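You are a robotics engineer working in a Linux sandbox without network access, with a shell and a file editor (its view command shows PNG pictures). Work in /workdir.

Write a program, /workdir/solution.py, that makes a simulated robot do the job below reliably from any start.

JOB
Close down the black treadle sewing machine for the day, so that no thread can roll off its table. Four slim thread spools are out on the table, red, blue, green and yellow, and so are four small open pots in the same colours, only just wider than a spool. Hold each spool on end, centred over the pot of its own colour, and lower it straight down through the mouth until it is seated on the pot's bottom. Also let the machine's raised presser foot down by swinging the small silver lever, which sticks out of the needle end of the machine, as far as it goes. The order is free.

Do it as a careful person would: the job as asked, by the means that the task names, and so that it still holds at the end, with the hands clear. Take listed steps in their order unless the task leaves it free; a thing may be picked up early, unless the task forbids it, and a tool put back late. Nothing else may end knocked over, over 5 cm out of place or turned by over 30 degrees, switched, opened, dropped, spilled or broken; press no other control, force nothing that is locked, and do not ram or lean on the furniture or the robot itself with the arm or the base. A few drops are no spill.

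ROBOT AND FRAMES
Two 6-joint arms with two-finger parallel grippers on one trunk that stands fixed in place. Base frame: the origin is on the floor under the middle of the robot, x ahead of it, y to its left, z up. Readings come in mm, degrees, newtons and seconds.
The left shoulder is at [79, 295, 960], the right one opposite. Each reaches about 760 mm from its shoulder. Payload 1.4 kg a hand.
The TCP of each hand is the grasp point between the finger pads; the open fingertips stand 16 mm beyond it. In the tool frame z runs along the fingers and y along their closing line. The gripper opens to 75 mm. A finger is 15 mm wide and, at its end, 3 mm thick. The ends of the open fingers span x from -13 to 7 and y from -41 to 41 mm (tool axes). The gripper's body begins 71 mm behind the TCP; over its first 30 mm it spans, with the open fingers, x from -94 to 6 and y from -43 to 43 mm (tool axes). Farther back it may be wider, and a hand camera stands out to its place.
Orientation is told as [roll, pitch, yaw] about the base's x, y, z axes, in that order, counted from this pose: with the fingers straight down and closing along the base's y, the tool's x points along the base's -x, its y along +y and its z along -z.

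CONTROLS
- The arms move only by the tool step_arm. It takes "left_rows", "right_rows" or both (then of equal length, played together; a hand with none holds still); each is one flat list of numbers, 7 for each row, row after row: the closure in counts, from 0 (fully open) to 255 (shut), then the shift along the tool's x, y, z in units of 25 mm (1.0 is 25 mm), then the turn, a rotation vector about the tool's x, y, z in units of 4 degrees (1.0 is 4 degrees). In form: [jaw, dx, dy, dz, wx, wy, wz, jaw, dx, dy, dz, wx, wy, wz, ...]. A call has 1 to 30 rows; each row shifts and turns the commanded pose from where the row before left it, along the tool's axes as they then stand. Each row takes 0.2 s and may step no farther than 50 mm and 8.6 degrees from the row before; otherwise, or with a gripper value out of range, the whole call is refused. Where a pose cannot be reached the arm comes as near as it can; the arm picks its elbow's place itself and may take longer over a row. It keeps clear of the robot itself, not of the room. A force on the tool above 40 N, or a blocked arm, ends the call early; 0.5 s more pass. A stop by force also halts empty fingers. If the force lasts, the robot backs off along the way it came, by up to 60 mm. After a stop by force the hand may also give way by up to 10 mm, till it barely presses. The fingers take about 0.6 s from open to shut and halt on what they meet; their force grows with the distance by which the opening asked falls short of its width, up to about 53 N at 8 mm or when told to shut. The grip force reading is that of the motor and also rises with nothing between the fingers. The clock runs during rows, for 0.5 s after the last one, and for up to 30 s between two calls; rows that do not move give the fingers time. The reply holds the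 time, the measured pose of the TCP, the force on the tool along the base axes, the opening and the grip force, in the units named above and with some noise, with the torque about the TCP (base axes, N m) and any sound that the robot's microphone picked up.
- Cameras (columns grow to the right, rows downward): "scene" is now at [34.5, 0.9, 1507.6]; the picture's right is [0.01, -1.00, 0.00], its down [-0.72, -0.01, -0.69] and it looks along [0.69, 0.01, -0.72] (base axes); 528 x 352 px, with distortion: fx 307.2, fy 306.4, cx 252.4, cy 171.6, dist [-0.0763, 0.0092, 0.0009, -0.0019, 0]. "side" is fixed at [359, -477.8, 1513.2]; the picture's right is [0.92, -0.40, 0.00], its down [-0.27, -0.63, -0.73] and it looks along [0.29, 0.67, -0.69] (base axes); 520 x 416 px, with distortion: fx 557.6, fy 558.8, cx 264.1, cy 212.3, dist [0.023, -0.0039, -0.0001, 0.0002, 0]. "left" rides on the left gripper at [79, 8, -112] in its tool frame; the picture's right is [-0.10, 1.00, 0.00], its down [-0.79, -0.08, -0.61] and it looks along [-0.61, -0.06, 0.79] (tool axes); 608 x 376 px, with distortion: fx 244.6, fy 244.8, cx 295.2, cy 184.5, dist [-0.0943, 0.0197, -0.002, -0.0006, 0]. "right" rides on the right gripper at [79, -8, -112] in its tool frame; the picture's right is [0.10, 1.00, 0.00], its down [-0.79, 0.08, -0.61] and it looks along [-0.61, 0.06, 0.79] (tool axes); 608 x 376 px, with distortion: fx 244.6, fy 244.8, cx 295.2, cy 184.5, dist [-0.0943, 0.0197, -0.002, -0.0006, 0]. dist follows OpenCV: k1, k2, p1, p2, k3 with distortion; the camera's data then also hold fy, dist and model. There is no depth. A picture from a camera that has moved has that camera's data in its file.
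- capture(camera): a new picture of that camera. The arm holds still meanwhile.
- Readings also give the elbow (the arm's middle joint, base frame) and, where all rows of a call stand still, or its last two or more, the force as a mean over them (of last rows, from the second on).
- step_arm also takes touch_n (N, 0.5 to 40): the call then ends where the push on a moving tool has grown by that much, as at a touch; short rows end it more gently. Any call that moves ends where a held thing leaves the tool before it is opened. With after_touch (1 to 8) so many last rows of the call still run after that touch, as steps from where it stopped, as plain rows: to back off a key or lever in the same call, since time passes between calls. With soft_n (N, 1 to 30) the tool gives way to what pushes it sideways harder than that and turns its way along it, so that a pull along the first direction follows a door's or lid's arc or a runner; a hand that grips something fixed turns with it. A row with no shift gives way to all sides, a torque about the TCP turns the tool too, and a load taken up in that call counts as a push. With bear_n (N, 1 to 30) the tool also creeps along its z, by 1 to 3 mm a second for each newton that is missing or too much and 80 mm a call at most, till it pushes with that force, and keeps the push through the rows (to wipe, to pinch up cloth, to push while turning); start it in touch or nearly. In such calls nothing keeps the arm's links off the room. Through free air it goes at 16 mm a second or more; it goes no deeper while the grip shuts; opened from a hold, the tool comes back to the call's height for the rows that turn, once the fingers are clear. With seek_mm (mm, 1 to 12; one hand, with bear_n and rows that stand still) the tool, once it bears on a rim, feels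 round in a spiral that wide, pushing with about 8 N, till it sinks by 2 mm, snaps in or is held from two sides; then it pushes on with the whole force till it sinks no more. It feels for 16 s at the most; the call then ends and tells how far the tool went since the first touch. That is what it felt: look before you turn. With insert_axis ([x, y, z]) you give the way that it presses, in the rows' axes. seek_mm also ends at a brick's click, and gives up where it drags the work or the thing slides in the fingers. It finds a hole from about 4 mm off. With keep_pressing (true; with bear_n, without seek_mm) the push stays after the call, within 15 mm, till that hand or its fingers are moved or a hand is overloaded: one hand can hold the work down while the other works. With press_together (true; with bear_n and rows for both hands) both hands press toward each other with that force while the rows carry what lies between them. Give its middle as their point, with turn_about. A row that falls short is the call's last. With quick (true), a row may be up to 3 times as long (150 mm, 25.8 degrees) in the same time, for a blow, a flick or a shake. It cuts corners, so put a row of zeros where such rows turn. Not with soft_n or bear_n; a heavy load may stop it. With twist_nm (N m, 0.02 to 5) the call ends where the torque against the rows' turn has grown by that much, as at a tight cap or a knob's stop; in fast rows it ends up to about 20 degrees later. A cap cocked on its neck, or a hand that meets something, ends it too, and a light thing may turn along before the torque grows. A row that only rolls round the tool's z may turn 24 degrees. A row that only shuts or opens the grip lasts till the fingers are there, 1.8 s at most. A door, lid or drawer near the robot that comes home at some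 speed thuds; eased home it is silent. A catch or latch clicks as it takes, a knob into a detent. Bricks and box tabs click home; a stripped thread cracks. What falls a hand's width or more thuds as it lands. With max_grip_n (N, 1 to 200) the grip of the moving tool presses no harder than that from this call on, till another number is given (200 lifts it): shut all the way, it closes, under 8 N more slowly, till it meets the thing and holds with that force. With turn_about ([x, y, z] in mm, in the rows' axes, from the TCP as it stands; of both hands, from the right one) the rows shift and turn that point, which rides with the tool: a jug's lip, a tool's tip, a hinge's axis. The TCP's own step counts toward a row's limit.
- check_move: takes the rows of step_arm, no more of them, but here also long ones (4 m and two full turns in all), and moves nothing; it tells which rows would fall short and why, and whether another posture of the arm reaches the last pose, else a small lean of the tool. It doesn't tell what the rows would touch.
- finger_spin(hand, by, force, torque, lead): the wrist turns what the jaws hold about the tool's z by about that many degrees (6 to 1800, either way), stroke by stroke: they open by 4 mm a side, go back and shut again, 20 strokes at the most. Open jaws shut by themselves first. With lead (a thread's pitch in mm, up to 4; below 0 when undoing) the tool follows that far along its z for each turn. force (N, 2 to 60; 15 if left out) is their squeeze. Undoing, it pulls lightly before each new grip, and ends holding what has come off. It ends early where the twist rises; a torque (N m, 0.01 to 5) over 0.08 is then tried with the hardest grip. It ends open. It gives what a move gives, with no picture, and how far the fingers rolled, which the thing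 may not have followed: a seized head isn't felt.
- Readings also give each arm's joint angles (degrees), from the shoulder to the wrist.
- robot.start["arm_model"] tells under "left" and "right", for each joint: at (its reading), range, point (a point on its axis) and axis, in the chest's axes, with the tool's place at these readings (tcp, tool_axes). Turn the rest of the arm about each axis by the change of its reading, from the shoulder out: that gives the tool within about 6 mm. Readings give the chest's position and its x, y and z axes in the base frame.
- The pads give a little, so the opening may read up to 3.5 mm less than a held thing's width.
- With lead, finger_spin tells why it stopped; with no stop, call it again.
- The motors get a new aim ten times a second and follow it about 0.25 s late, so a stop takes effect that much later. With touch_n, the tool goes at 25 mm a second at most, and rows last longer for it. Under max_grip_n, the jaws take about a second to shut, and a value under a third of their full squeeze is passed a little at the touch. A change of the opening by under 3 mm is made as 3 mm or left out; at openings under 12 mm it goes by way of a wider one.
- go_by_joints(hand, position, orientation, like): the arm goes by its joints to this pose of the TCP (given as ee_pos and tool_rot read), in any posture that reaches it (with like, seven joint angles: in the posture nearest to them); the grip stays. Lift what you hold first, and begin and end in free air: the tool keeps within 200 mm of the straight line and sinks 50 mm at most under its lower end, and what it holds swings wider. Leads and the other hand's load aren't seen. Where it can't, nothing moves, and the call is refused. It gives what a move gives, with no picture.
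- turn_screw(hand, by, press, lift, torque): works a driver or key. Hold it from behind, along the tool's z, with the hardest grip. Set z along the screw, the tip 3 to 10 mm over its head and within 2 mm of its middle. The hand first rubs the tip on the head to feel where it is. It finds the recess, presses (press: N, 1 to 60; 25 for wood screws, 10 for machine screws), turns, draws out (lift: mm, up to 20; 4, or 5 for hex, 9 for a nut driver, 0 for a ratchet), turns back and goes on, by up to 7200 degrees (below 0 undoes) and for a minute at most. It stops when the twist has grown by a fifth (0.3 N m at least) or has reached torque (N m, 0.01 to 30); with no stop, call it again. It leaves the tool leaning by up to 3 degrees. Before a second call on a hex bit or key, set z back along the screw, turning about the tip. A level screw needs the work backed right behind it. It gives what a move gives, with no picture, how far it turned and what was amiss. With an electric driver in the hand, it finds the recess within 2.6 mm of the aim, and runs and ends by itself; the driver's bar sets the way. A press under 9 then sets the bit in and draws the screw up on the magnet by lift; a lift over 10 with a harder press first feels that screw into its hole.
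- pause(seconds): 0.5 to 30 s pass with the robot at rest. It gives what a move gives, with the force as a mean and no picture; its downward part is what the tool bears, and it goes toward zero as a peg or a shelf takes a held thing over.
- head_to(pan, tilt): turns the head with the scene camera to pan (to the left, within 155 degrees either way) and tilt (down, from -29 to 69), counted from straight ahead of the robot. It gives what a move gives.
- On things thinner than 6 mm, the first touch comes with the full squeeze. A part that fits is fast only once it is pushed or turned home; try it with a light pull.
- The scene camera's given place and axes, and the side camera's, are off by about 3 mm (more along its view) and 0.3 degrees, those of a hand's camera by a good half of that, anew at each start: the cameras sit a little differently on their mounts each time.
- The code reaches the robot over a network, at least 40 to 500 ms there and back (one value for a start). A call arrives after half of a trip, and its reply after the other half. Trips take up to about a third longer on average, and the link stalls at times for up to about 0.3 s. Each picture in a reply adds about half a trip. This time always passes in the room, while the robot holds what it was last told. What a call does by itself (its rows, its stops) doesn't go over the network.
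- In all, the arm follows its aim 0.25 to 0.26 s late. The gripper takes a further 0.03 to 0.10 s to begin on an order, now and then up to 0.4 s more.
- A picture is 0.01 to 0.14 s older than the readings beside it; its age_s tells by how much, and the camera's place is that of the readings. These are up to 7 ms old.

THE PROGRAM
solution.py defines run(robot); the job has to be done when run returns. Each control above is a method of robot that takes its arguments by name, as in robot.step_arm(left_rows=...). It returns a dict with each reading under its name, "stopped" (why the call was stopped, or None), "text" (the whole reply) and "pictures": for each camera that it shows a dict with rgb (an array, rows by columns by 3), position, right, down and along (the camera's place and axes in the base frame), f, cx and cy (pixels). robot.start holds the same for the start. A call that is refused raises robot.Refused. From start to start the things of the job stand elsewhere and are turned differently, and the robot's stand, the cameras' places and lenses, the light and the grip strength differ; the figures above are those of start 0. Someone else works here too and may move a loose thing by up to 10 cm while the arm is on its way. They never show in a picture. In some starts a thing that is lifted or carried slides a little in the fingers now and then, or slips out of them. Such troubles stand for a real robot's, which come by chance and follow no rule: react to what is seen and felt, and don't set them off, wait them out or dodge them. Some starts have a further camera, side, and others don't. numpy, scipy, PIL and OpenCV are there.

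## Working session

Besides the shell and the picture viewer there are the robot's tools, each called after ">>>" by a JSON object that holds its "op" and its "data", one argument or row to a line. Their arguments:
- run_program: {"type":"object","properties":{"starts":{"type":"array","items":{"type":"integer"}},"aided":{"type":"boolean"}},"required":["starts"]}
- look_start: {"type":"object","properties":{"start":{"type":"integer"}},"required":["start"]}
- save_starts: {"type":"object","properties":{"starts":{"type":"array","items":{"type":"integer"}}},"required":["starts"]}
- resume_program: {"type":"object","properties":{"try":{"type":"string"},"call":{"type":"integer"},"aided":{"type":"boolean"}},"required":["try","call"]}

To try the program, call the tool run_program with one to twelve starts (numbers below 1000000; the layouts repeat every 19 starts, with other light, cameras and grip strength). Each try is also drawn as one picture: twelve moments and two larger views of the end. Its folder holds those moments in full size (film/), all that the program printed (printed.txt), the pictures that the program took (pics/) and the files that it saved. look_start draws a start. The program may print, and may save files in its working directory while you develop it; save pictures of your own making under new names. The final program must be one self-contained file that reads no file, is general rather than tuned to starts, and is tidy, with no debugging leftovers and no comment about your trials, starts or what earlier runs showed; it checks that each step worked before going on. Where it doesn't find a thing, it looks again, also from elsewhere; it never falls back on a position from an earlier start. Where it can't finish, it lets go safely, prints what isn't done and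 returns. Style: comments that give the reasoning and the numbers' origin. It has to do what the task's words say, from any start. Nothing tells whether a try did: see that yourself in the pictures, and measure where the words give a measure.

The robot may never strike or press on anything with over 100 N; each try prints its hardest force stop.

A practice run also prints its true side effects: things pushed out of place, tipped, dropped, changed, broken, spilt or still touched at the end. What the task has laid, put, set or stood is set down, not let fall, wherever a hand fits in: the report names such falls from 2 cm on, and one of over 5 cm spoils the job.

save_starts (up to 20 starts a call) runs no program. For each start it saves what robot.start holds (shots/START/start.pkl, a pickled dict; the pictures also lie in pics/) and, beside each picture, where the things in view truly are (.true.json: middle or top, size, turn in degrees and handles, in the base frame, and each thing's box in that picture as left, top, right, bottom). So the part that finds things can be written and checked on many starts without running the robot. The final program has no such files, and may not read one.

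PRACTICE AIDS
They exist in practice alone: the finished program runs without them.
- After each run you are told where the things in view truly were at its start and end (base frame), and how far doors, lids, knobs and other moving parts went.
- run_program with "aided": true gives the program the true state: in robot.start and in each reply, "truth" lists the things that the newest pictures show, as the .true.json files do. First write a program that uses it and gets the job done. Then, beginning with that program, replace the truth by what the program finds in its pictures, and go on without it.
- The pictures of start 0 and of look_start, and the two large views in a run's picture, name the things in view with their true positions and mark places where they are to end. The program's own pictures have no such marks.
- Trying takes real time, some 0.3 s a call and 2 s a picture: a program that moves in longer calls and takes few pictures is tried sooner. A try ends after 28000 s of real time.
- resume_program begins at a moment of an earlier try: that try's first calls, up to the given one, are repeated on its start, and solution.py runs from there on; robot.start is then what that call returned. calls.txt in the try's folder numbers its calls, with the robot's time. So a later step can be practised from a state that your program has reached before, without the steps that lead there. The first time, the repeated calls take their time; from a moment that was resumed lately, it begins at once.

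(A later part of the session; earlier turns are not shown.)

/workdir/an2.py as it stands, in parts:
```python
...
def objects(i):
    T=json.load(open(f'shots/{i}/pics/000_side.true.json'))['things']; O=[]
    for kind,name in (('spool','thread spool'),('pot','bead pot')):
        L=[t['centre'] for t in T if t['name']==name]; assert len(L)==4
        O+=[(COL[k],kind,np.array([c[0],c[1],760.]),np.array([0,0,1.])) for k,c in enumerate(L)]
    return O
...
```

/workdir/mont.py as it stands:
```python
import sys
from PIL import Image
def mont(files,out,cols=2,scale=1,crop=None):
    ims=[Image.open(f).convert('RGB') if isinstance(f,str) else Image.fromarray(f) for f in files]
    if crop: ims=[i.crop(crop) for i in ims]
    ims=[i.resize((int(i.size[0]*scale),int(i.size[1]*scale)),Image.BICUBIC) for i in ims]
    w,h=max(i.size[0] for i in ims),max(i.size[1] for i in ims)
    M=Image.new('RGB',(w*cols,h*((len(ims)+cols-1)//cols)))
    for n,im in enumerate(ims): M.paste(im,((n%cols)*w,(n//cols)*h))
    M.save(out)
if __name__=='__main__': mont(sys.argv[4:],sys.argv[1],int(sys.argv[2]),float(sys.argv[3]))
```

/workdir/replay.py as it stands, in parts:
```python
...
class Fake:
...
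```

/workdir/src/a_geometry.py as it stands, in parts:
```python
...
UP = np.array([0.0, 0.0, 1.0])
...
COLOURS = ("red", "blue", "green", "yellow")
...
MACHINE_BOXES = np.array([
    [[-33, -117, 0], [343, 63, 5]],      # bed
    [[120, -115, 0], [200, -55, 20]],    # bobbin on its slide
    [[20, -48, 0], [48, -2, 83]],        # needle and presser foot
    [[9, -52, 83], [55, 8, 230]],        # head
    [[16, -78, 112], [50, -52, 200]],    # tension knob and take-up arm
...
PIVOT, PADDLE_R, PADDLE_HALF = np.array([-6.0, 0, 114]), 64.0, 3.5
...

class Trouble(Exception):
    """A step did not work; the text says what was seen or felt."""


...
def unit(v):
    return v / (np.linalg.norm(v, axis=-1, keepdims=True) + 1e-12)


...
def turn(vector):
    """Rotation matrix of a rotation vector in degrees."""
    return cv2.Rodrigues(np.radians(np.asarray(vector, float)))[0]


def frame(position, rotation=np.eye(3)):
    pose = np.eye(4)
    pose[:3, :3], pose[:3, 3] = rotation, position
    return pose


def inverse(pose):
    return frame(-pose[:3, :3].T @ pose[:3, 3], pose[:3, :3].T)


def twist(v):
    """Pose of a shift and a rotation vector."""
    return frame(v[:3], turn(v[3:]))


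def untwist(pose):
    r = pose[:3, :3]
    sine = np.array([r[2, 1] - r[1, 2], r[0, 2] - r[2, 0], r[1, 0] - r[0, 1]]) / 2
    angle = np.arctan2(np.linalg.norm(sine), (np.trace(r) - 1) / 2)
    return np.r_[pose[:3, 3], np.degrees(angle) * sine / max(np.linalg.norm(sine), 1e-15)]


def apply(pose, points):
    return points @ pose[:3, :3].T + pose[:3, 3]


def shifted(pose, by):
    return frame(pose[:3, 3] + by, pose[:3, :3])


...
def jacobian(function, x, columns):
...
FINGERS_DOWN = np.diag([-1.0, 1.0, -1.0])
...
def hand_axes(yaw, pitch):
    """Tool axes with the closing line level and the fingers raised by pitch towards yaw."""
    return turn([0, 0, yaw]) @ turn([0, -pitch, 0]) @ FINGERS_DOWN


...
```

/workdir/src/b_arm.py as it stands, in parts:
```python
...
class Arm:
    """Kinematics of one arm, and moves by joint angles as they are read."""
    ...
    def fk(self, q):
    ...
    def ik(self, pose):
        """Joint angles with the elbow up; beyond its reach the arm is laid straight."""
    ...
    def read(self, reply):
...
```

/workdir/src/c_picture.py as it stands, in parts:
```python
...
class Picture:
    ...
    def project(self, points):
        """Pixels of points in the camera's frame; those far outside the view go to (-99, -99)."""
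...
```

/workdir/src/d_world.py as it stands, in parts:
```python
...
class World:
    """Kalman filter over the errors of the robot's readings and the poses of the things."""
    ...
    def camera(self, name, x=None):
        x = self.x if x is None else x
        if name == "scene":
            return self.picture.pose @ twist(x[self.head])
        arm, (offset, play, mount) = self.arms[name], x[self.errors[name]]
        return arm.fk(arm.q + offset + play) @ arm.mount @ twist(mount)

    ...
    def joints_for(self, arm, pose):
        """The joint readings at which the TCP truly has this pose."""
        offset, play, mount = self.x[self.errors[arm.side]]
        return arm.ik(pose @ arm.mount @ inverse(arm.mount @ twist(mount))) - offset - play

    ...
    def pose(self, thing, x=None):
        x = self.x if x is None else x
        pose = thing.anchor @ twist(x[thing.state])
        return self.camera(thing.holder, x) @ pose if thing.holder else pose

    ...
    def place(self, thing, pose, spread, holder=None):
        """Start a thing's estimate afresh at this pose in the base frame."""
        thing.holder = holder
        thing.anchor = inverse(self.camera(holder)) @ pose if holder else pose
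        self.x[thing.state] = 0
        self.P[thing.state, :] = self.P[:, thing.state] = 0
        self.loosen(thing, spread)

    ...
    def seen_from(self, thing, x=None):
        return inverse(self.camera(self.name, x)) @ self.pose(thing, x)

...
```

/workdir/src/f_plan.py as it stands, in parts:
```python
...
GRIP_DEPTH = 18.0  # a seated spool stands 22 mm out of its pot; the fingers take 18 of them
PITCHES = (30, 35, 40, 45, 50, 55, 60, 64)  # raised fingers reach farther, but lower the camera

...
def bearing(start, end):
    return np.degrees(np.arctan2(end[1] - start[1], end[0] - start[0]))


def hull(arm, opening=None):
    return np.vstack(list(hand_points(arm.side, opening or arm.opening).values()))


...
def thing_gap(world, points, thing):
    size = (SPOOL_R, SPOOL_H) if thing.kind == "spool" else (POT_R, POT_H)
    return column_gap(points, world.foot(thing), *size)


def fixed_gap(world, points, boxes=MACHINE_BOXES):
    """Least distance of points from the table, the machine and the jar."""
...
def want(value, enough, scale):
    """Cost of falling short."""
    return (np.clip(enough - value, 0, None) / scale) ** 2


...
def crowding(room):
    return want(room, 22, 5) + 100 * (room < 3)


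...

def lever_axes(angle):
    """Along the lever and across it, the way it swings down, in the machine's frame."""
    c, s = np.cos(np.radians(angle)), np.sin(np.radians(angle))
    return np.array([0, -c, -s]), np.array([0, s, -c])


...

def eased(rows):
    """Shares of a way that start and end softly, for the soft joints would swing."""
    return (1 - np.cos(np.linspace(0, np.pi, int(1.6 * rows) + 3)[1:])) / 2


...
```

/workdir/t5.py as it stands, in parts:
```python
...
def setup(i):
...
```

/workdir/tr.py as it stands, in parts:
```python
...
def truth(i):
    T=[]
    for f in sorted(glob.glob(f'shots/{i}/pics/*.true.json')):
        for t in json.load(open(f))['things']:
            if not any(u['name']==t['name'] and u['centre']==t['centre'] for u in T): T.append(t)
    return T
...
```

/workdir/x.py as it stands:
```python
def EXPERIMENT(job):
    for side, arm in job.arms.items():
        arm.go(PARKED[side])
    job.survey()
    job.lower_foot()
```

View /workdir/v/m.png

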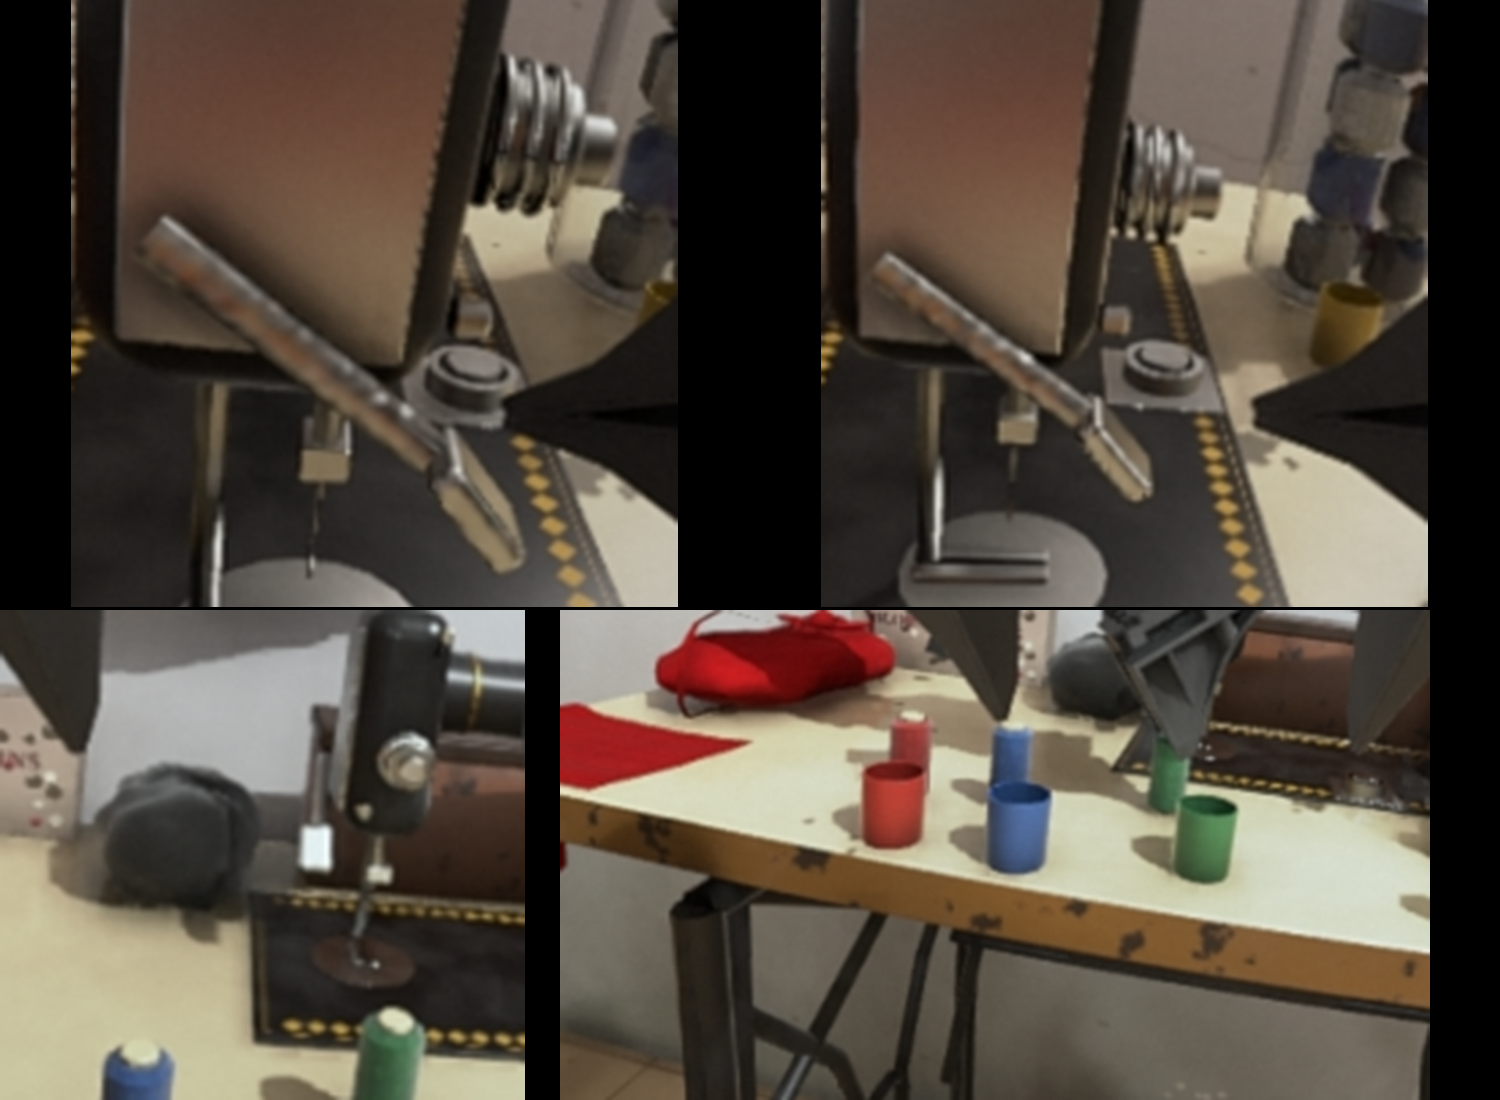

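```bash
cd /workdir; cat lib.py; cat t9.py; cat > t10.py <<'EOF'
from lib import *
import replay,sys
np.set_printoptions(precision=2,suppress=True,linewidth=220)
F=replay.Fake('011_start0'); s='left'; a=Arm(F,s)
for n,(name,kw,r) in enumerate(F.log):
    if name=='go_by_joints' and kw['hand']==s:
        o=kw['orientation']; T=frame(kw['position'],turn([0,0,o[2]])@turn([0,o[1],0])@turn([o[0],0,0])@FINGERS_DOWN); a.read(r)
    if name=='step_arm' and s+'_rows' in kw:
        for v in np.array(kw[s+'_rows']).reshape(-1,7)[:,1:]*[25,25,25,4,4,4]: T=T@twist(v)
        a.read(r); c=a.ik(T)
        if 19<=n<=27:
            P=a.fk(a.q)
            J=jacobian(lambda q:np.r_[a.fk(q)[:3,3]/1000,np.radians(P[:3,:3]@untwist(inverse(P)@a.fk(q))[3:])],a.q,range(6))[1]*180/np.pi
            tau=-J.T@np.r_[r[s+'_wrist_force'],r[s+'_moment']]
            print(n,'lag',c-a.q,'tau',tau,'K',tau/np.radians(c-a.q))
EOF
python3 t10.py
```

```text
import glob,os
PARTS=sorted(glob.glob('/workdir/src/[a-y]_*.py'))
exec(compile(''.join(open(f).read() for f in PARTS),'all','exec'))
import tr,time,vis
from mont import mont
np.set_printoptions(precision=1,suppress=True,linewidth=200)
from t5 import *
for i in range(19):
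    w=setup(i); T=tr.truth(i); lv=[t for t in T if 'lever' in t['name']][0]; M=w.pose(w.machine)
    for c in COLOURS: w.place(w.spools[c],shifted(w.pose(w.pots[c]),4*UP),0)
    t0=time.time()
    try: arm,axes=lever_stance(w)
    except Trouble as e: print(i,e); continue
    body=hull(arm,1); P=[pushing(w,body,axes,a) for a in (25,46,68,92)]
    print(i,apply(inverse(M),np.array(lv['handles'][0])),arm.side,'yaw-u %.0f pitch %.0f y_z %.2f'%(bearing([0,0],M[:3,:3].T@axes[:,2]),np.degrees(np.arccos(-axes[2,2])),axes[2,1]),'room',np.array([gap(w,apply(p,body),boxes=MACHINE_BOXES[:-1]) for p,_ in P]),'lead',np.array([l for _,l in P]),'slack',np.array([arm.slack(arm.ik(p)) for p,_ in P]),'%.1fs'%(time.time()-t0))
19 lag [-0.24  0.76 -0.34 -0.56 -0.32 -0.17] tau [-0.5   0.33 -0.88 -0.37  0.06 -0.05] K [120.74  24.44 147.45  37.15 -11.12  17.28]
20 lag [-0.91  1.33 -0.3   0.23  0.49 -0.21] tau [-1.05  0.91 -0.84 -0.22  0.23 -0.06] K [ 66.13  39.14 161.84 -55.16  26.47  16.23]
23 lag [-1.8   2.17 -0.14  1.53  3.23  0.04] tau [-1.97  2.69 -0.01  0.26  0.46  0.02] K [62.88 71.1   5.1   9.57  8.12 33.38]
24 lag [-3.34  3.54 -0.51  3.31  5.76  0.43] tau [-4.63  4.49 -0.39  0.39  1.18  0.11] K [79.49 72.76 43.34  6.75 11.78 14.69]
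27 lag [-5.27  5.34 -0.52  4.4  10.    0.77] tau [-7.73  7.29  0.01  0.76  2.01  0.21] K [84.01 78.13 -1.25  9.88 11.5  15.35]
```

```bash
cd /workdir; cat > x2.py <<'EOF'
_ov=overlay
def overlay(w):
    im=_ov(w); p=w.picture; S=2
    V=w.seen_from(w.machine)
    L=V@frame(PIVOT,turn([50,0,0]))
    def line(T,a,b,col):
        q=p.project(apply(T,np.linspace(a,b,8))); q=((q+.5)*S-.5)*16
        cv2.polylines(im,[q.round().astype(np.int32)],False,col,1,cv2.LINE_AA,4)
    def box(T,lo,hi,col):
        C=np.array(list(itertools.product(*zip(lo,hi))),float)
        for a in C:
            for b in C:
                if (a!=b).sum()==1 and (a<=b).all(): line(T,a,b,col)
    box(L,[-8,-74,8.5],[8,-52,15.5],(0,255,0)); line(L,[0,0,0],[0,-53,10],(0,255,0))
    box(V,*MACHINE_BOXES[3],(255,255,0)); box(V,[17,-77,113],[47,-52,143],(255,0,0))
    return im
EOF
cat x.py >> x2.py; python3 replay.py 011_start0 9,14,17,21 x2.py; python3 - <<'EOF'
from PIL import Image
W=Image.new('RGB',(1500,1100))
for k,(n,box) in enumerate([(9,(430,130,730,350)),(14,(440,150,815,425)),(17,(440,80,890,410)),(21,(440,60,890,390))]):
    W.paste(Image.open(f'v/o_{n}.png').crop(box).resize((750,550),Image.LANCZOS),(750*(k%2),550*(k//2)))
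W.save('v/m.png')
EOF
```

```text
(no output)
```

View /workdir/v/m.png

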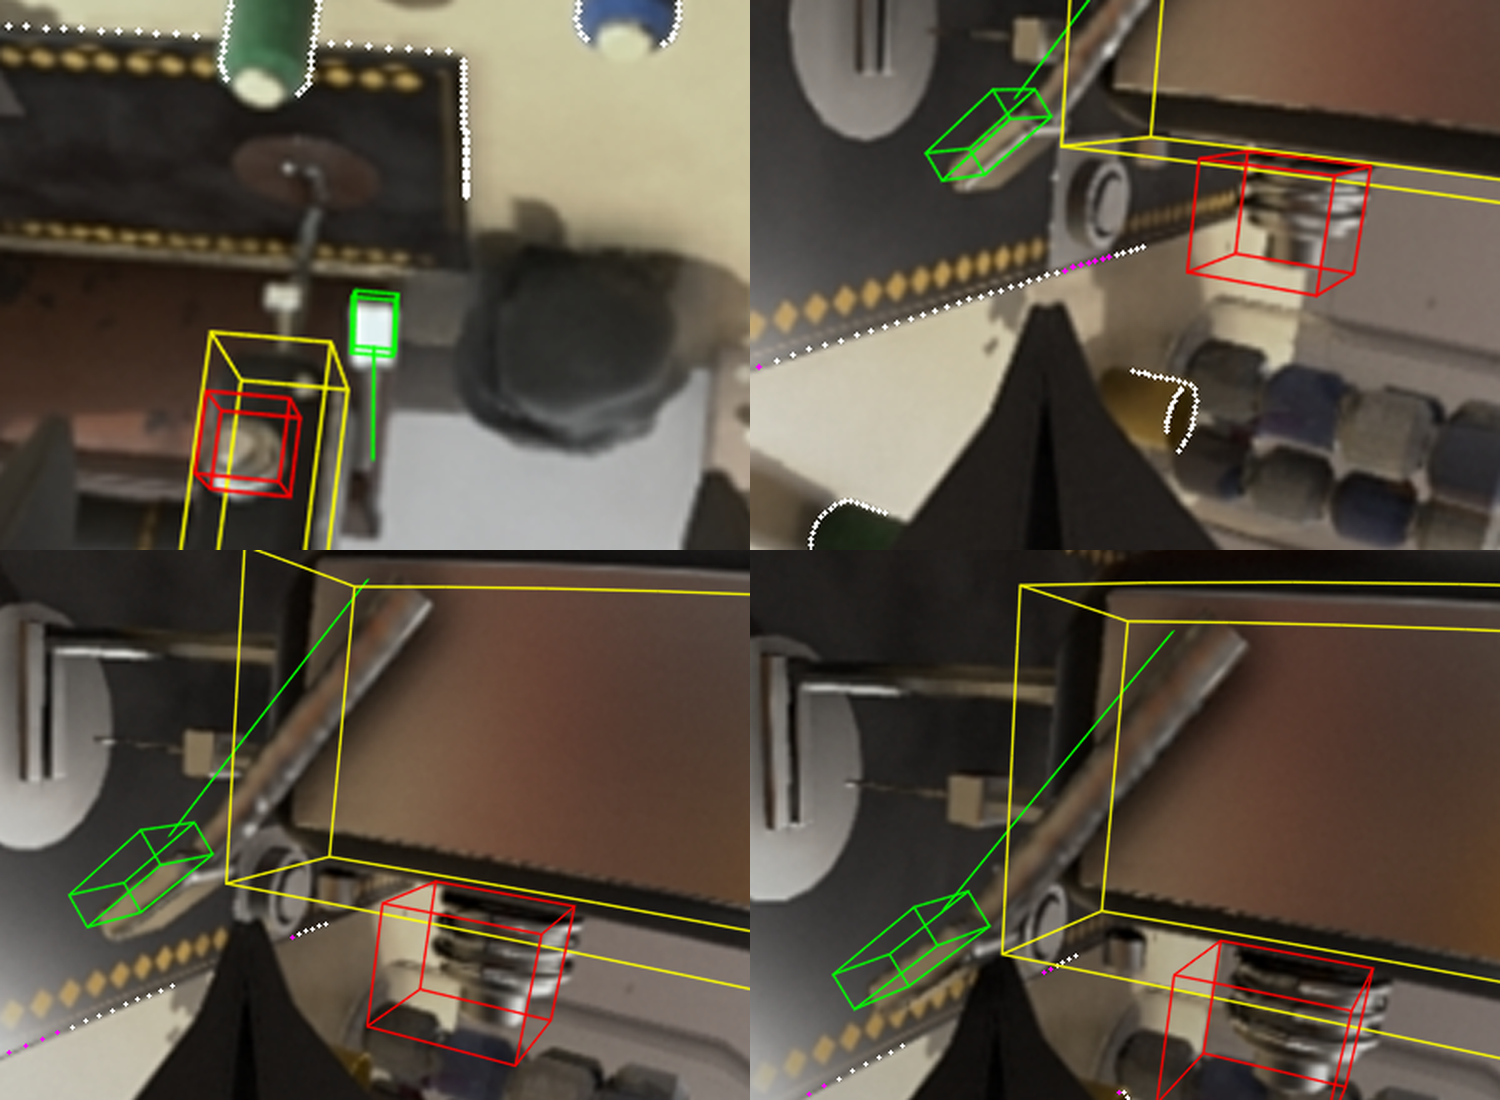

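```bash
cd /workdir; cat tr.py; python3 - <<'EOF'
import tr
for t in tr.truth(0):
    if 'machine' in t['name'] or 'bobbin' in t['name']: print(t)
import replay
F=replay.Fake('011_start0')
seen={}
for n,k,r in F.log:
    if isinstance(r,dict):
        for t in r.get('truth') or []: seen[t['name']]=t
for k,t in seen.items():
    if 'machine' in k: print(t)
EOF
cat t5.py | head -40
```

```text
import json,glob,pickle
def truth(i):
    T=[]
    for f in sorted(glob.glob(f'shots/{i}/pics/*.true.json')):
        for t in json.load(open(f))['things']:
            if not any(u['name']==t['name'] and u['centre']==t['centre'] for u in T): T.append(t)
    return T
def start(i): return pickle.load(open(f'shots/{i}/start.pkl','rb'))
{'name': 'treadle machine foot lever', 'centre': [687.0, 194.0, 847.0], 'handles': [[674.0, 185.0, 836.0]], 'moves': 'turns', 'axis': [0.71, -0.71, 0.0], 'pivot': [716.0, 218.0, 874.0], 'now': 50.0, 'shut_open': [0.0, 50.0], 'box': [290, 260, 301, 276]}
{'name': 'treadle machine needle bar', 'centre': [718.0, 173.0, 881.0], 'moves': 'slides', 'axis': [0.0, 0.0, -1.0], 'now': 0.0, 'shut_open': [0.0, 28.0], 'box': [288, 268, 294, 278]}
{'name': 'treadle machine foot lever', 'centre': [687.0, 194.0, 847.0], 'handles': [[674.0, 185.0, 836.0]], 'moves': 'turns', 'axis': [0.71, -0.71, 0.0], 'pivot': [716.0, 218.0, 874.0], 'now': 50.0, 'shut_open': [0.0, 50.0]}
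{'name': 'treadle machine needle bar', 'centre': [718.0, 173.0, 881.0], 'moves': 'slides', 'axis': [0.0, 0.0, -1.0], 'now': 0.0, 'shut_open': [0.0, 28.0]}
{'name': 'treadle machine presser foot', 'centre': [728.0, 184.0, 787.0], 'moves': 'slides', 'axis': [0.0, 0.0, -1.0], 'now': 11.5, 'shut_open': [0.0, 12.0]}
{'name': 'treadle machine stitch dial', 'centre': [868.0, -16.0, 839.0], 'handles': [[863.0, -21.0, 839.0]], 'moves': 'turns', 'axis': [0.71, 0.71, 0.0], 'pivot': [876.0, -8.0, 839.0], 'now': 0.0, 'shut_open': [0.0, 140.0]}
from lib import *
import an2,sys
def setup(i):
    s=tr.start(i)
    class Rb:
        start=s
    rb=Rb(); arms={k:Arm(rb,k) for k in('left','right')}; w=World(rb,arms); arms['left'].partner=arms['right']; arms['right'].partner=arms['left']; T=tr.truth(i)
    lv=[t for t in T if 'lever' in t['name']][0]
    M=frame(np.r_[lv['pivot'][:2],760],turn([0,0,np.degrees(np.arctan2(lv['axis'][1],lv['axis'][0]))]))
    w.place(w.machine,M,[5,5,0,0,0,2]); w.jar=apply(M,np.array([317,-223,0.]))
    for c,k,f,_ in an2.objects(i): w.place((w.spools if k=='spool' else w.pots)[c],frame(f),w.STANDING)
    return w
if __name__=='__main__':
  for i in range(19):
    w=setup(i); left=list(COLOURS); o=[]; t0=time.time()
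    while left:
        try: c,arm,p,y1,y2=plan(w,left)
        except Trouble as e: o.append(str(e)); break
        sp,pt=w.spools[c],w.pots[c]; other=[a for a in w.arms.values() if a is not arm][0]
        P=[holding(w.foot(sp),y1,p),holding(w.foot(pt),y2,p)]
        g=[gap(w,apply(q,hull(arm,OPEN)),(sp,)) if k==0 else gap(w,apply(q,hull(arm,OPEN)),(sp,pt)) for k,q in enumerate(P)]
        lo=lookout(w,other,[w.foot(sp),w.foot(pt)],P)
        o.append('%s%s p%d g%d/%d s%d lo%s'%(c[0],arm.side[0].upper(),p,*g,min(arm.slack(arm.ik(q)) for q in P),'-' if lo is None else '%d/%d'%(np.linalg.norm(apply(lo,LENS[other.side])-w.foot(pt)),np.degrees(np.arccos(lo[:3,1]@P[1][:3,1])))))
        w.place(sp,shifted(w.pose(pt),4*UP),w.STANDING); sp.seated=True; left.remove(c)
    print(i,' | '.join(o),'%.1fs'%(time.time()-t0))
```

```bash
cd /workdir; cat > x3.py <<'EOF'
import an2
_l2=World.look
def _tl(self,name):
    if name!='scene' and not getattr(self,'fixed',0):
        self.fixed=1
        self.place(self.machine,frame([716.,218,760],turn([0,0,-45])),0)
        for c,k,f,_ in an2.objects(0): self.place((self.spools if k=='spool' else self.pots)[c],frame(f),0.3*self.STANDING)
        c0=self.contours
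        def cont(thing,pose,clear):
            if thing.kind=='machine' and not getattr(self,'draw',0): return []
            return c0(thing,pose,clear)
        self.contours=cont
    return _l2(self,name)
World.look=_tl
EOF
cat x2.py >> x3.py; cat >> x3.py <<'EOF'
_ov2=overlay
def overlay(w):
    w.draw=1; im=_ov2(w); w.draw=0; print(w.name,w.camera(w.name)[:3,3]); return im
EOF
python3 replay.py 011_start0 9,14,17,21 x2.py;cp v/o_9.png v/p9.png; python3 replay.py 011_start0 9,14 x3.py; python3 - <<'EOF'
from PIL import Image
W=Image.new('RGB',(1500,1100))
for k,(f,box) in enumerate([('v/o_9.png',(430,130,730,350)),('v/o_14.png',(440,150,815,425)),('v/o_9.png',(130,30,880,580)),('v/o_14.png',(130,30,880,580))]):
    W.paste(Image.open(f).crop(box).resize((750,550),Image.LANCZOS),(750*(k%2),550*(k//2)))
W.save('v/m.png')
EOF
```

```text
right [328.4 -84.7 991.9]
left [564.  327.6 954.5]
```

View /workdir/v/m.png

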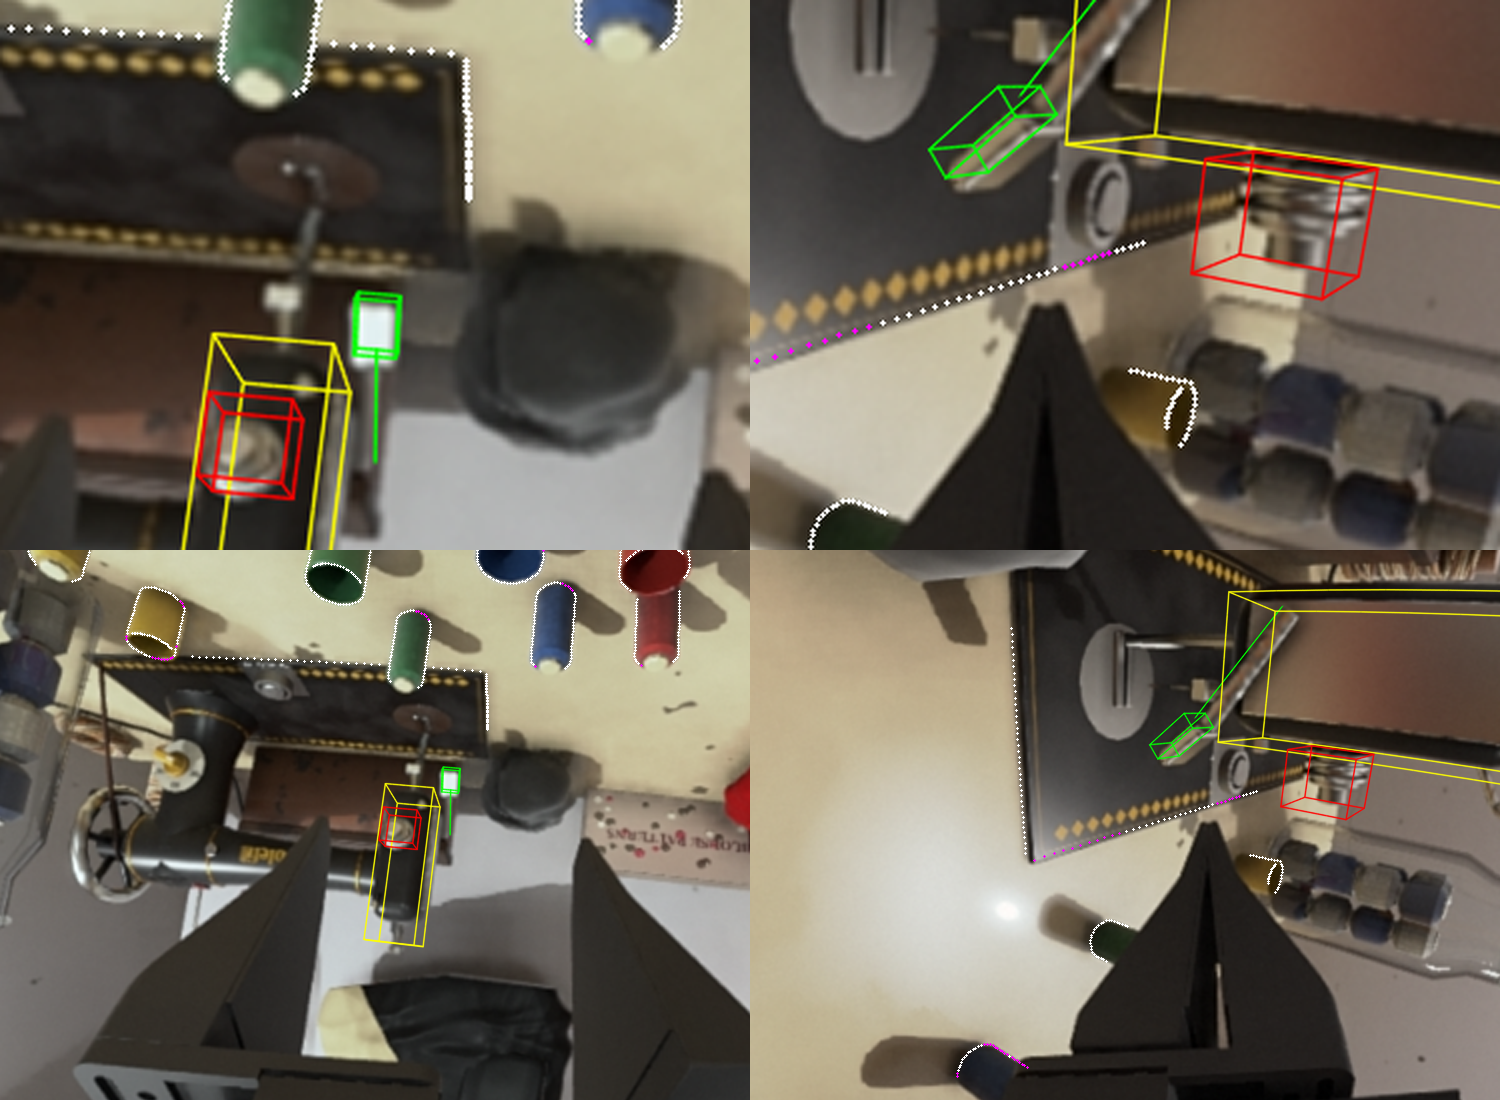

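```bash
cd /workdir; sed -i 's/box(L,\[-8,-74,8.5\],\[8,-52,15.5\],(0,255,0)); line(L,\[0,0,0\],\[0,-53,10\],(0,255,0))/box(L,[-8,-74.5,13],[8,-52.5,19],(0,255,0)); line(L,[0,0,5],[0,-53,15],(0,255,0))/' x2.py; python3 replay.py 011_start0 9,14,17,21,34,38 x2.py; python3 - <<'EOF'
from PIL import Image
W=Image.new('RGB',(1500,1000))
for k,(n,box) in enumerate([(9,(520,200,640,320)),(14,(500,130,700,330)),(17,(460,100,740,380)),(21,(460,80,780,400)),(34,(460,80,780,400)),(38,(480,150,720,390))]):
    W.paste(Image.open(f'v/o_{n}.png').crop(box).resize((500,500),Image.LANCZOS),(500*(k%3),500*(k//3)))
W.save('v/m.png')
EOF
```

```text
(no output)
```

View /workdir/v/m.png

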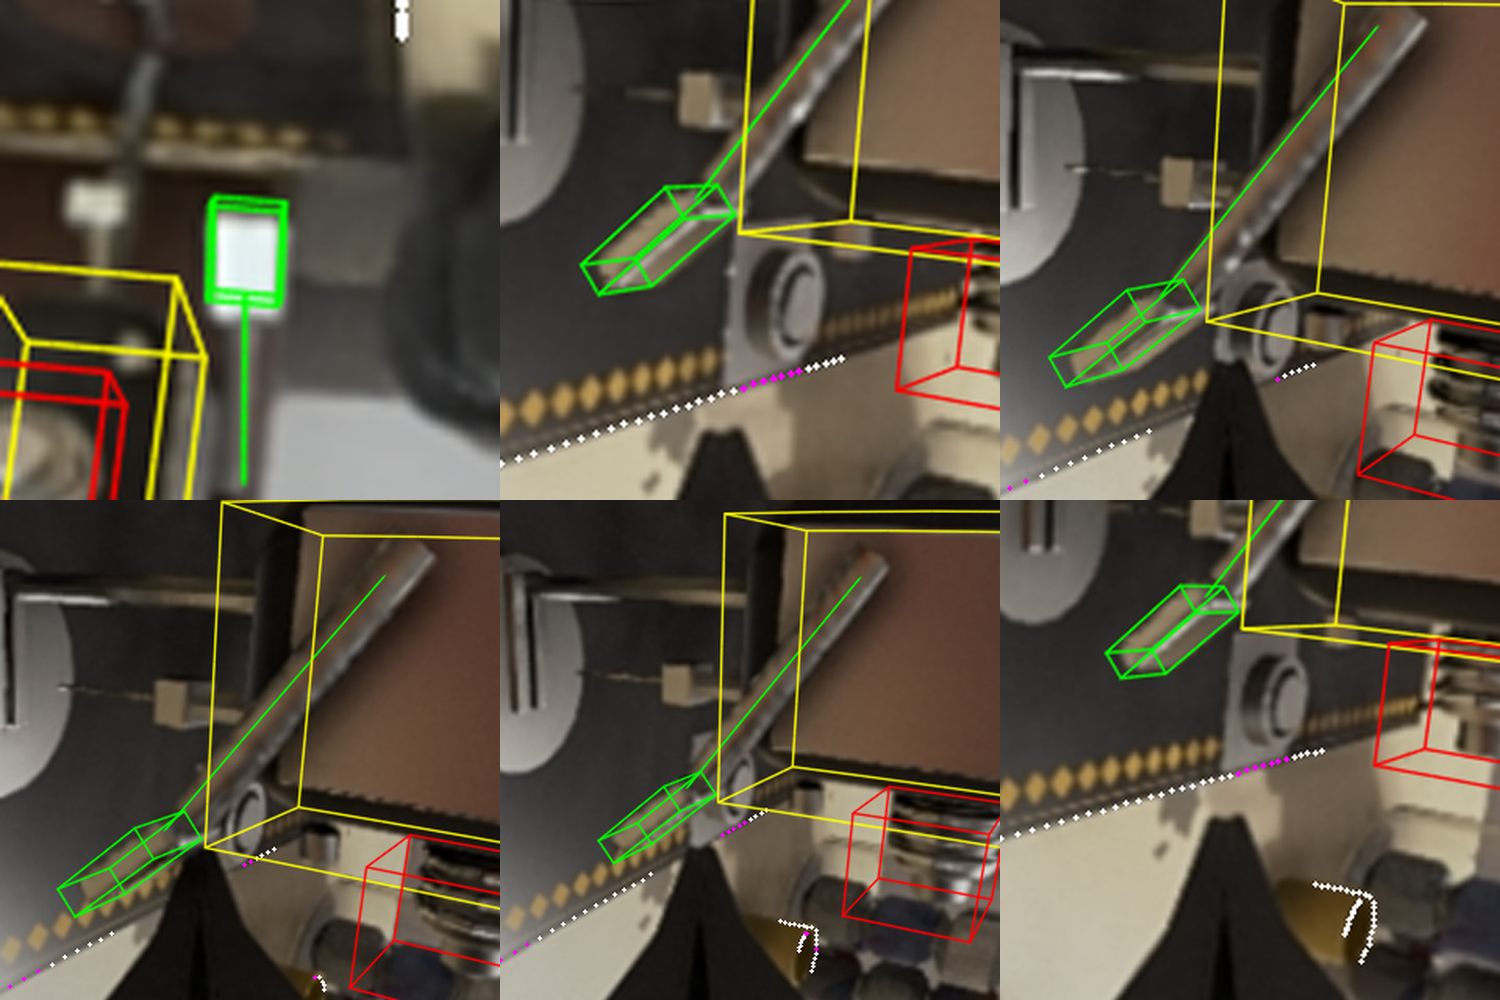

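```bash
cd /workdir; python3 - <<'EOF'
p='src/a_geometry.py'; s=open(p).read()
old=s[s.index('    [[9, -52, 83]'):s.index('class Trouble')]
new='''    [[9, -52, 87], [55, 8, 230]],        # head
    [[17, -78, 114], [50, -52, 200]],    # tension knob and take-up arm
    [[55, -55, 130], [400, 10, 235]],    # arm and hand wheel
    [[235, -75, 0], [345, 30, 200]],     # pillar and stitch dial
    [[-135, 5, 0], [-30, 150, 80]],      # ball of rags
    [[-15, -76, 64], [4, 5, 135]],       # the lever, wherever it stands
], float)
# The lever turns about x. With the foot down its paddle lies level, this far from the pivot;
# with the foot raised it is swung down by 50 degrees.
PIVOT, PADDLE = np.array([-6.0, 0, 114]), np.array([0, -63.2, 16.5])
PADDLE_HALF, LEVER_SWING = np.array([8, 11, 3.0]), 50.0


'''
s=s.replace(old,new).replace("[[20, -48, 0], [48, -2, 83]], ","[[20, -48, 0], [48, -2, 87]], "); open(p,'w').write(s)
p='src/f_plan.py'; s=open(p).read()
old=s[s.index('def lever_axes'):s.index('def eased')]
new='''def paddle(world, angle):
    """Pose of the paddle's middle when the lever is swung down by this angle."""
    return world.pose(world.machine) @ frame(PIVOT, turn([angle, 0, 0])) @ frame(PADDLE)


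def pinching(world, stance, angle):
    """Pose of the TCP that holds the paddle across its width, and the sine of the angle by which
    the pads lie askew on it. The fingers keep their direction, so the paddle pivots between
    them; the closing line may slant across the paddle, which lets them come from the side."""
    fingers, slant = stance
    middle = paddle(world, angle)
    across = middle[:3, :3] @ turn([0, slant, 0])[:, 0]
    y = unit(across - (across @ fingers) * fingers)
    y *= -np.sign(np.cross(y, fingers)[2])  # the camera hangs below the hand
    axes = np.array([np.cross(y, fingers), y, fingers]).T
    return frame(apply(middle, np.array([0, -2.0, 0])) - axes @ [-1, 0, 8], axes), abs(across @ fingers)


def drawn_back(pose):
    return shifted(pose, -70 * pose[:3, 2])


def lever_stance(world):
    """The arm and the stance with the most reach and room for swinging the lever."""
    spot, ways = paddle(world, LEVER_SWING)[:3, 3], [(100, None, None)]
    for arm in world.arms.values():
        wide, narrow = hull(arm, LEVER_OPEN), hull(arm, 18)
        for aside, pitch, slant in itertools.product(range(-42, 43, 7), range(40, 86, 5),
                                                     range(-48, 49, 8)):
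            stance = hand_axes(bearing(arm.base, spot) + aside, pitch)[:, 2], slant
            poses, askew = zip(*(pinching(world, stance, LEVER_SWING * t) for t in (1, 0.5, 0)))
            if max(askew) > 0.4:
                continue
            ends = (poses[0], poses[2], drawn_back(poses[0]), drawn_back(poses[2]))
            slack = min(arm.slack(world.joints_for(arm, pose)) for pose in ends)
            if slack < 2:
                continue
            points = np.vstack([apply(pose, wide) for pose in ends] + [apply(poses[1], narrow)])
            room = min(thing_gap(world, points, t) for t in world.things)
            ways.append((crowding(room) + want(fixed_gap(world, points, MACHINE_BOXES[:-1]), 8, 1.5)
                         + want(slack, 16, 6) + (askew[0] / 0.1) ** 2 + (askew[2] / 0.15) ** 2
                         + (slant / 30) ** 2, arm, stance))
    _, arm, stance = min(ways, key=lambda way: way[0])
    if arm is None:
        raise Trouble("no hand has the reach and the room for the lever")
    return arm, stance


'''
s=s.replace(old,new).replace("PITCHES = (30","LEVER_OPEN = 30.0  # jaws round the lever's paddle; wider ones would meet the tension knob\nPITCHES = (30"); open(p,'w').write(s)
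EOF
cat > t9.py <<'EOF'
from t5 import *
for i in range(19):
    w=setup(i); T=tr.truth(i); M=w.pose(w.machine)
    if len(sys.argv)<2:
      for c in COLOURS: w.place(w.spools[c],shifted(w.pose(w.pots[c]),4*UP),0)
    t0=time.time()
    try: arm,st=lever_stance(w)
    except Trouble as e: print(i,e); continue
    body=hull(arm,LEVER_OPEN); P=[pinching(w,st,a) for a in (50,25,0)]
    print(i,arm.side,'yaw-u %.0f pitch %.0f slant %d'%(bearing([0,0],M[:3,:3].T@st[0]),np.degrees(np.arccos(-st[0][2])),st[1]),'fixed',np.array([fixed_gap(w,apply(p,body),boxes=MACHINE_BOXES[:-1]) for p,_ in P]),'things',min(thing_gap(w,apply(q,body),t) for t in w.things for q in (P[0][0],drawn_back(P[0][0]))).round(),'askew',np.degrees([l for _,l in P]),'slack',np.array([arm.slack(arm.ik(p)) for p,_ in P]),'%.1fs'%(time.time()-t0))
EOF
python3 t9.py; python3 t9.py 1
```

```text
0 left yaw-u 27 pitch 60 slant -48 fixed [3.1 6.5 3.1] things 73.0 askew [2.8 3.  8.2] slack [65.3 68.3 52.6] 1.7s
1 left yaw-u 28 pitch 60 slant -48 fixed [3.1 6.5 3.1] things 68.0 askew [2.3 2.6 8. ] slack [60.9 64.2 48.3] 1.9s
2 left yaw-u 27 pitch 60 slant -48 fixed [3.1 6.5 3.1] things 50.0 askew [2.8 3.  8.2] slack [65.3 68.3 52.6] 1.7s
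3 left yaw-u 28 pitch 60 slant -48 fixed [3.1 6.5 3.1] things 30.0 askew [2.3 2.6 8. ] slack [60.9 64.2 48.3] 1.8s
4 left yaw-u 26 pitch 60 slant -48 fixed [3.1 6.5 3.2] things 33.0 askew [3.7 3.6 8.5] slack [41.2 45.5 47. ] 1.6s
5 left yaw-u 27 pitch 60 slant -48 fixed [3.1 6.5 3.1] things 53.0 askew [2.8 3.  8.2] slack [65.3 68.3 52.6] 1.7s
6 left yaw-u 27 pitch 60 slant -48 fixed [3.1 6.5 3.1] things 65.0 askew [2.8 3.  8.2] slack [65.3 68.3 52.6] 1.7s
7 left yaw-u 27 pitch 60 slant -48 fixed [3.1 6.5 3.1] things 41.0 askew [2.8 3.  8.2] slack [65.3 68.3 52.6] 1.7s
8 left yaw-u 27 pitch 60 slant -48 fixed [3.1 6.5 3.1] things 74.0 askew [2.8 3.  8.2] slack [65.3 68.3 52.6] 1.7s
9 left yaw-u 27 pitch 60 slant -48 fixed [3.1 6.5 3.1] things 50.0 askew [2.8 3.  8.2] slack [65.3 68.3 52.6] 1.7s
10 right yaw-u 97 pitch 55 slant 8 fixed [0. 0. 0.] things 28.0 askew [1.9 0.9 1.4] slack [19.1 25.6 21.1] 1.9s
11 left yaw-u 28 pitch 60 slant -48 fixed [3.1 6.5 3.1] things 39.0 askew [2.3 2.6 8. ] slack [60.9 64.2 48.3] 1.7s
12 left yaw-u 55 pitch 65 slant -32 fixed [2.  6.6 2.1] things 22.0 askew [ 0.1  4.2 12.5] slack [11.7 21.6 19.4] 1.7s
13 left yaw-u 28 pitch 60 slant -48 fixed [3.1 6.5 3.1] things 35.0 askew [2.3 2.6 8. ] slack [60.9 64.2 48.3] 1.6s
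14 left yaw-u 27 pitch 60 slant -48 fixed [3.1 6.5 3.1] things 50.0 askew [2.8 3.  8.2] slack [65.3 68.3 52.6] 1.5s
15 left yaw-u 26 pitch 60 slant -48 fixed [3.1 6.5 3.2] things 57.0 askew [3.7 3.6 8.5] slack [41.2 45.5 47. ] 1.5s
16 left yaw-u 27 pitch 60 slant -48 fixed [3.1 6.5 3.1] things 67.0 askew [2.8 3.  8.2] slack [65.3 68.3 52.6] 1.6s
17 left yaw-u 27 pitch 60 slant -48 fixed [3.1 6.5 3.1] things 51.0 askew [2.8 3.  8.2] slack [65.3 68.3 52.6] 1.6s
18 left yaw-u 28 pitch 60 slant -48 fixed [3.1 6.5 3.1] things 39.0 askew [2.3 2.6 8. ] slack [60.9 64.2 48.3] 1.7s
0 left yaw-u 27 pitch 60 slant -48 fixed [3.1 6.5 3.1] things 27.0 askew [2.8 3.  8.2] slack [65.3 68.3 52.6] 1.7s
1 left yaw-u 21 pitch 60 slant -48 fixed [3.4 6.5 3.3] things 27.0 askew [7.1 6.1 9.7] slack [58.9 62.  48.5] 1.8s
2 left yaw-u 20 pitch 55 slant -48 fixed [2.8 5.5 2.7] things 15.0 askew [4.5 2.2 5. ] slack [56.2 59.3 54.1] 1.7s
3 left yaw-u 14 pitch 55 slant -48 fixed [2.7 5.4 3.2] things 18.0 askew [8.2 4.7 6. ] slack [49.1 52.4 50. ] 1.8s
4 left yaw-u 47 pitch 60 slant -40 fixed [2.5 6.5 2.5] things 27.0 askew [3.9 0.7 7.4] slack [37.8 42.8 44.3] 1.5s
5 left yaw-u 27 pitch 60 slant -48 fixed [3.1 6.5 3.1] things 24.0 askew [2.8 3.  8.2] slack [65.3 68.3 52.6] 1.6s
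6 left yaw-u 20 pitch 55 slant -48 fixed [2.8 5.5 2.7] things 29.0 askew [4.5 2.2 5. ] slack [56.2 59.3 54.1] 1.6s
7 left yaw-u 20 pitch 55 slant -48 fixed [2.8 5.5 2.7] things 25.0 askew [4.5 2.2 5. ] slack [56.2 59.3 54.1] 1.6s
8 left yaw-u 27 pitch 60 slant -48 fixed [3.1 6.5 3.1] things 25.0 askew [2.8 3.  8.2] slack [65.3 68.3 52.6] 1.6s
9 left yaw-u 48 pitch 60 slant -40 fixed [2.6 6.3 2.4] things 22.0 askew [4.8 1.5 6.8] slack [66.6 68.8 55.5] 1.6s
10 right yaw-u 90 pitch 60 slant 0 fixed [0. 0. 0.] things 22.0 askew [0.4 0.4 0.4] slack [25.7 30.9 27. ] 1.9s
11 left yaw-u 21 pitch 55 slant -48 fixed [2.8 5.5 2.7] things 23.0 askew [4.  1.9 4.9] slack [52.6 55.9 49.2] 1.7s
12 right yaw-u 76 pitch 65 slant -8 fixed [1.1 4.5 2.1] things 21.0 askew [4.5 6.  8.7] slack [13.6 19.8 14. ] 1.8s
13 left yaw-u 28 pitch 60 slant -48 fixed [3.1 6.5 3.1] things 22.0 askew [2.3 2.6 8. ] slack [60.9 64.2 48.3] 1.7s
14 left yaw-u 20 pitch 55 slant -48 fixed [2.8 5.5 2.7] things 27.0 askew [4.5 2.2 5. ] slack [56.2 59.3 54.1] 1.6s
15 left yaw-u 19 pitch 55 slant -48 fixed [2.8 5.5 2.8] things 23.0 askew [5.2 2.7 5.2] slack [29.3 34.4 36.1] 1.5s
16 left yaw-u 13 pitch 55 slant -48 fixed [2.7 5.4 3.2] things 16.0 askew [8.7 5.  6.1] slack [51.6 54.6 54.8] 1.6s
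17 left yaw-u 20 pitch 55 slant -48 fixed [2.8 5.5 2.7] things 18.0 askew [4.5 2.2 5. ] slack [56.2 59.3 54.1] 1.6s
18 left yaw-u 21 pitch 55 slant -48 fixed [2.8 5.5 2.7] things 17.0 askew [4.  1.9 4.9] slack [52.6 55.9 49.2] 1.6s
```

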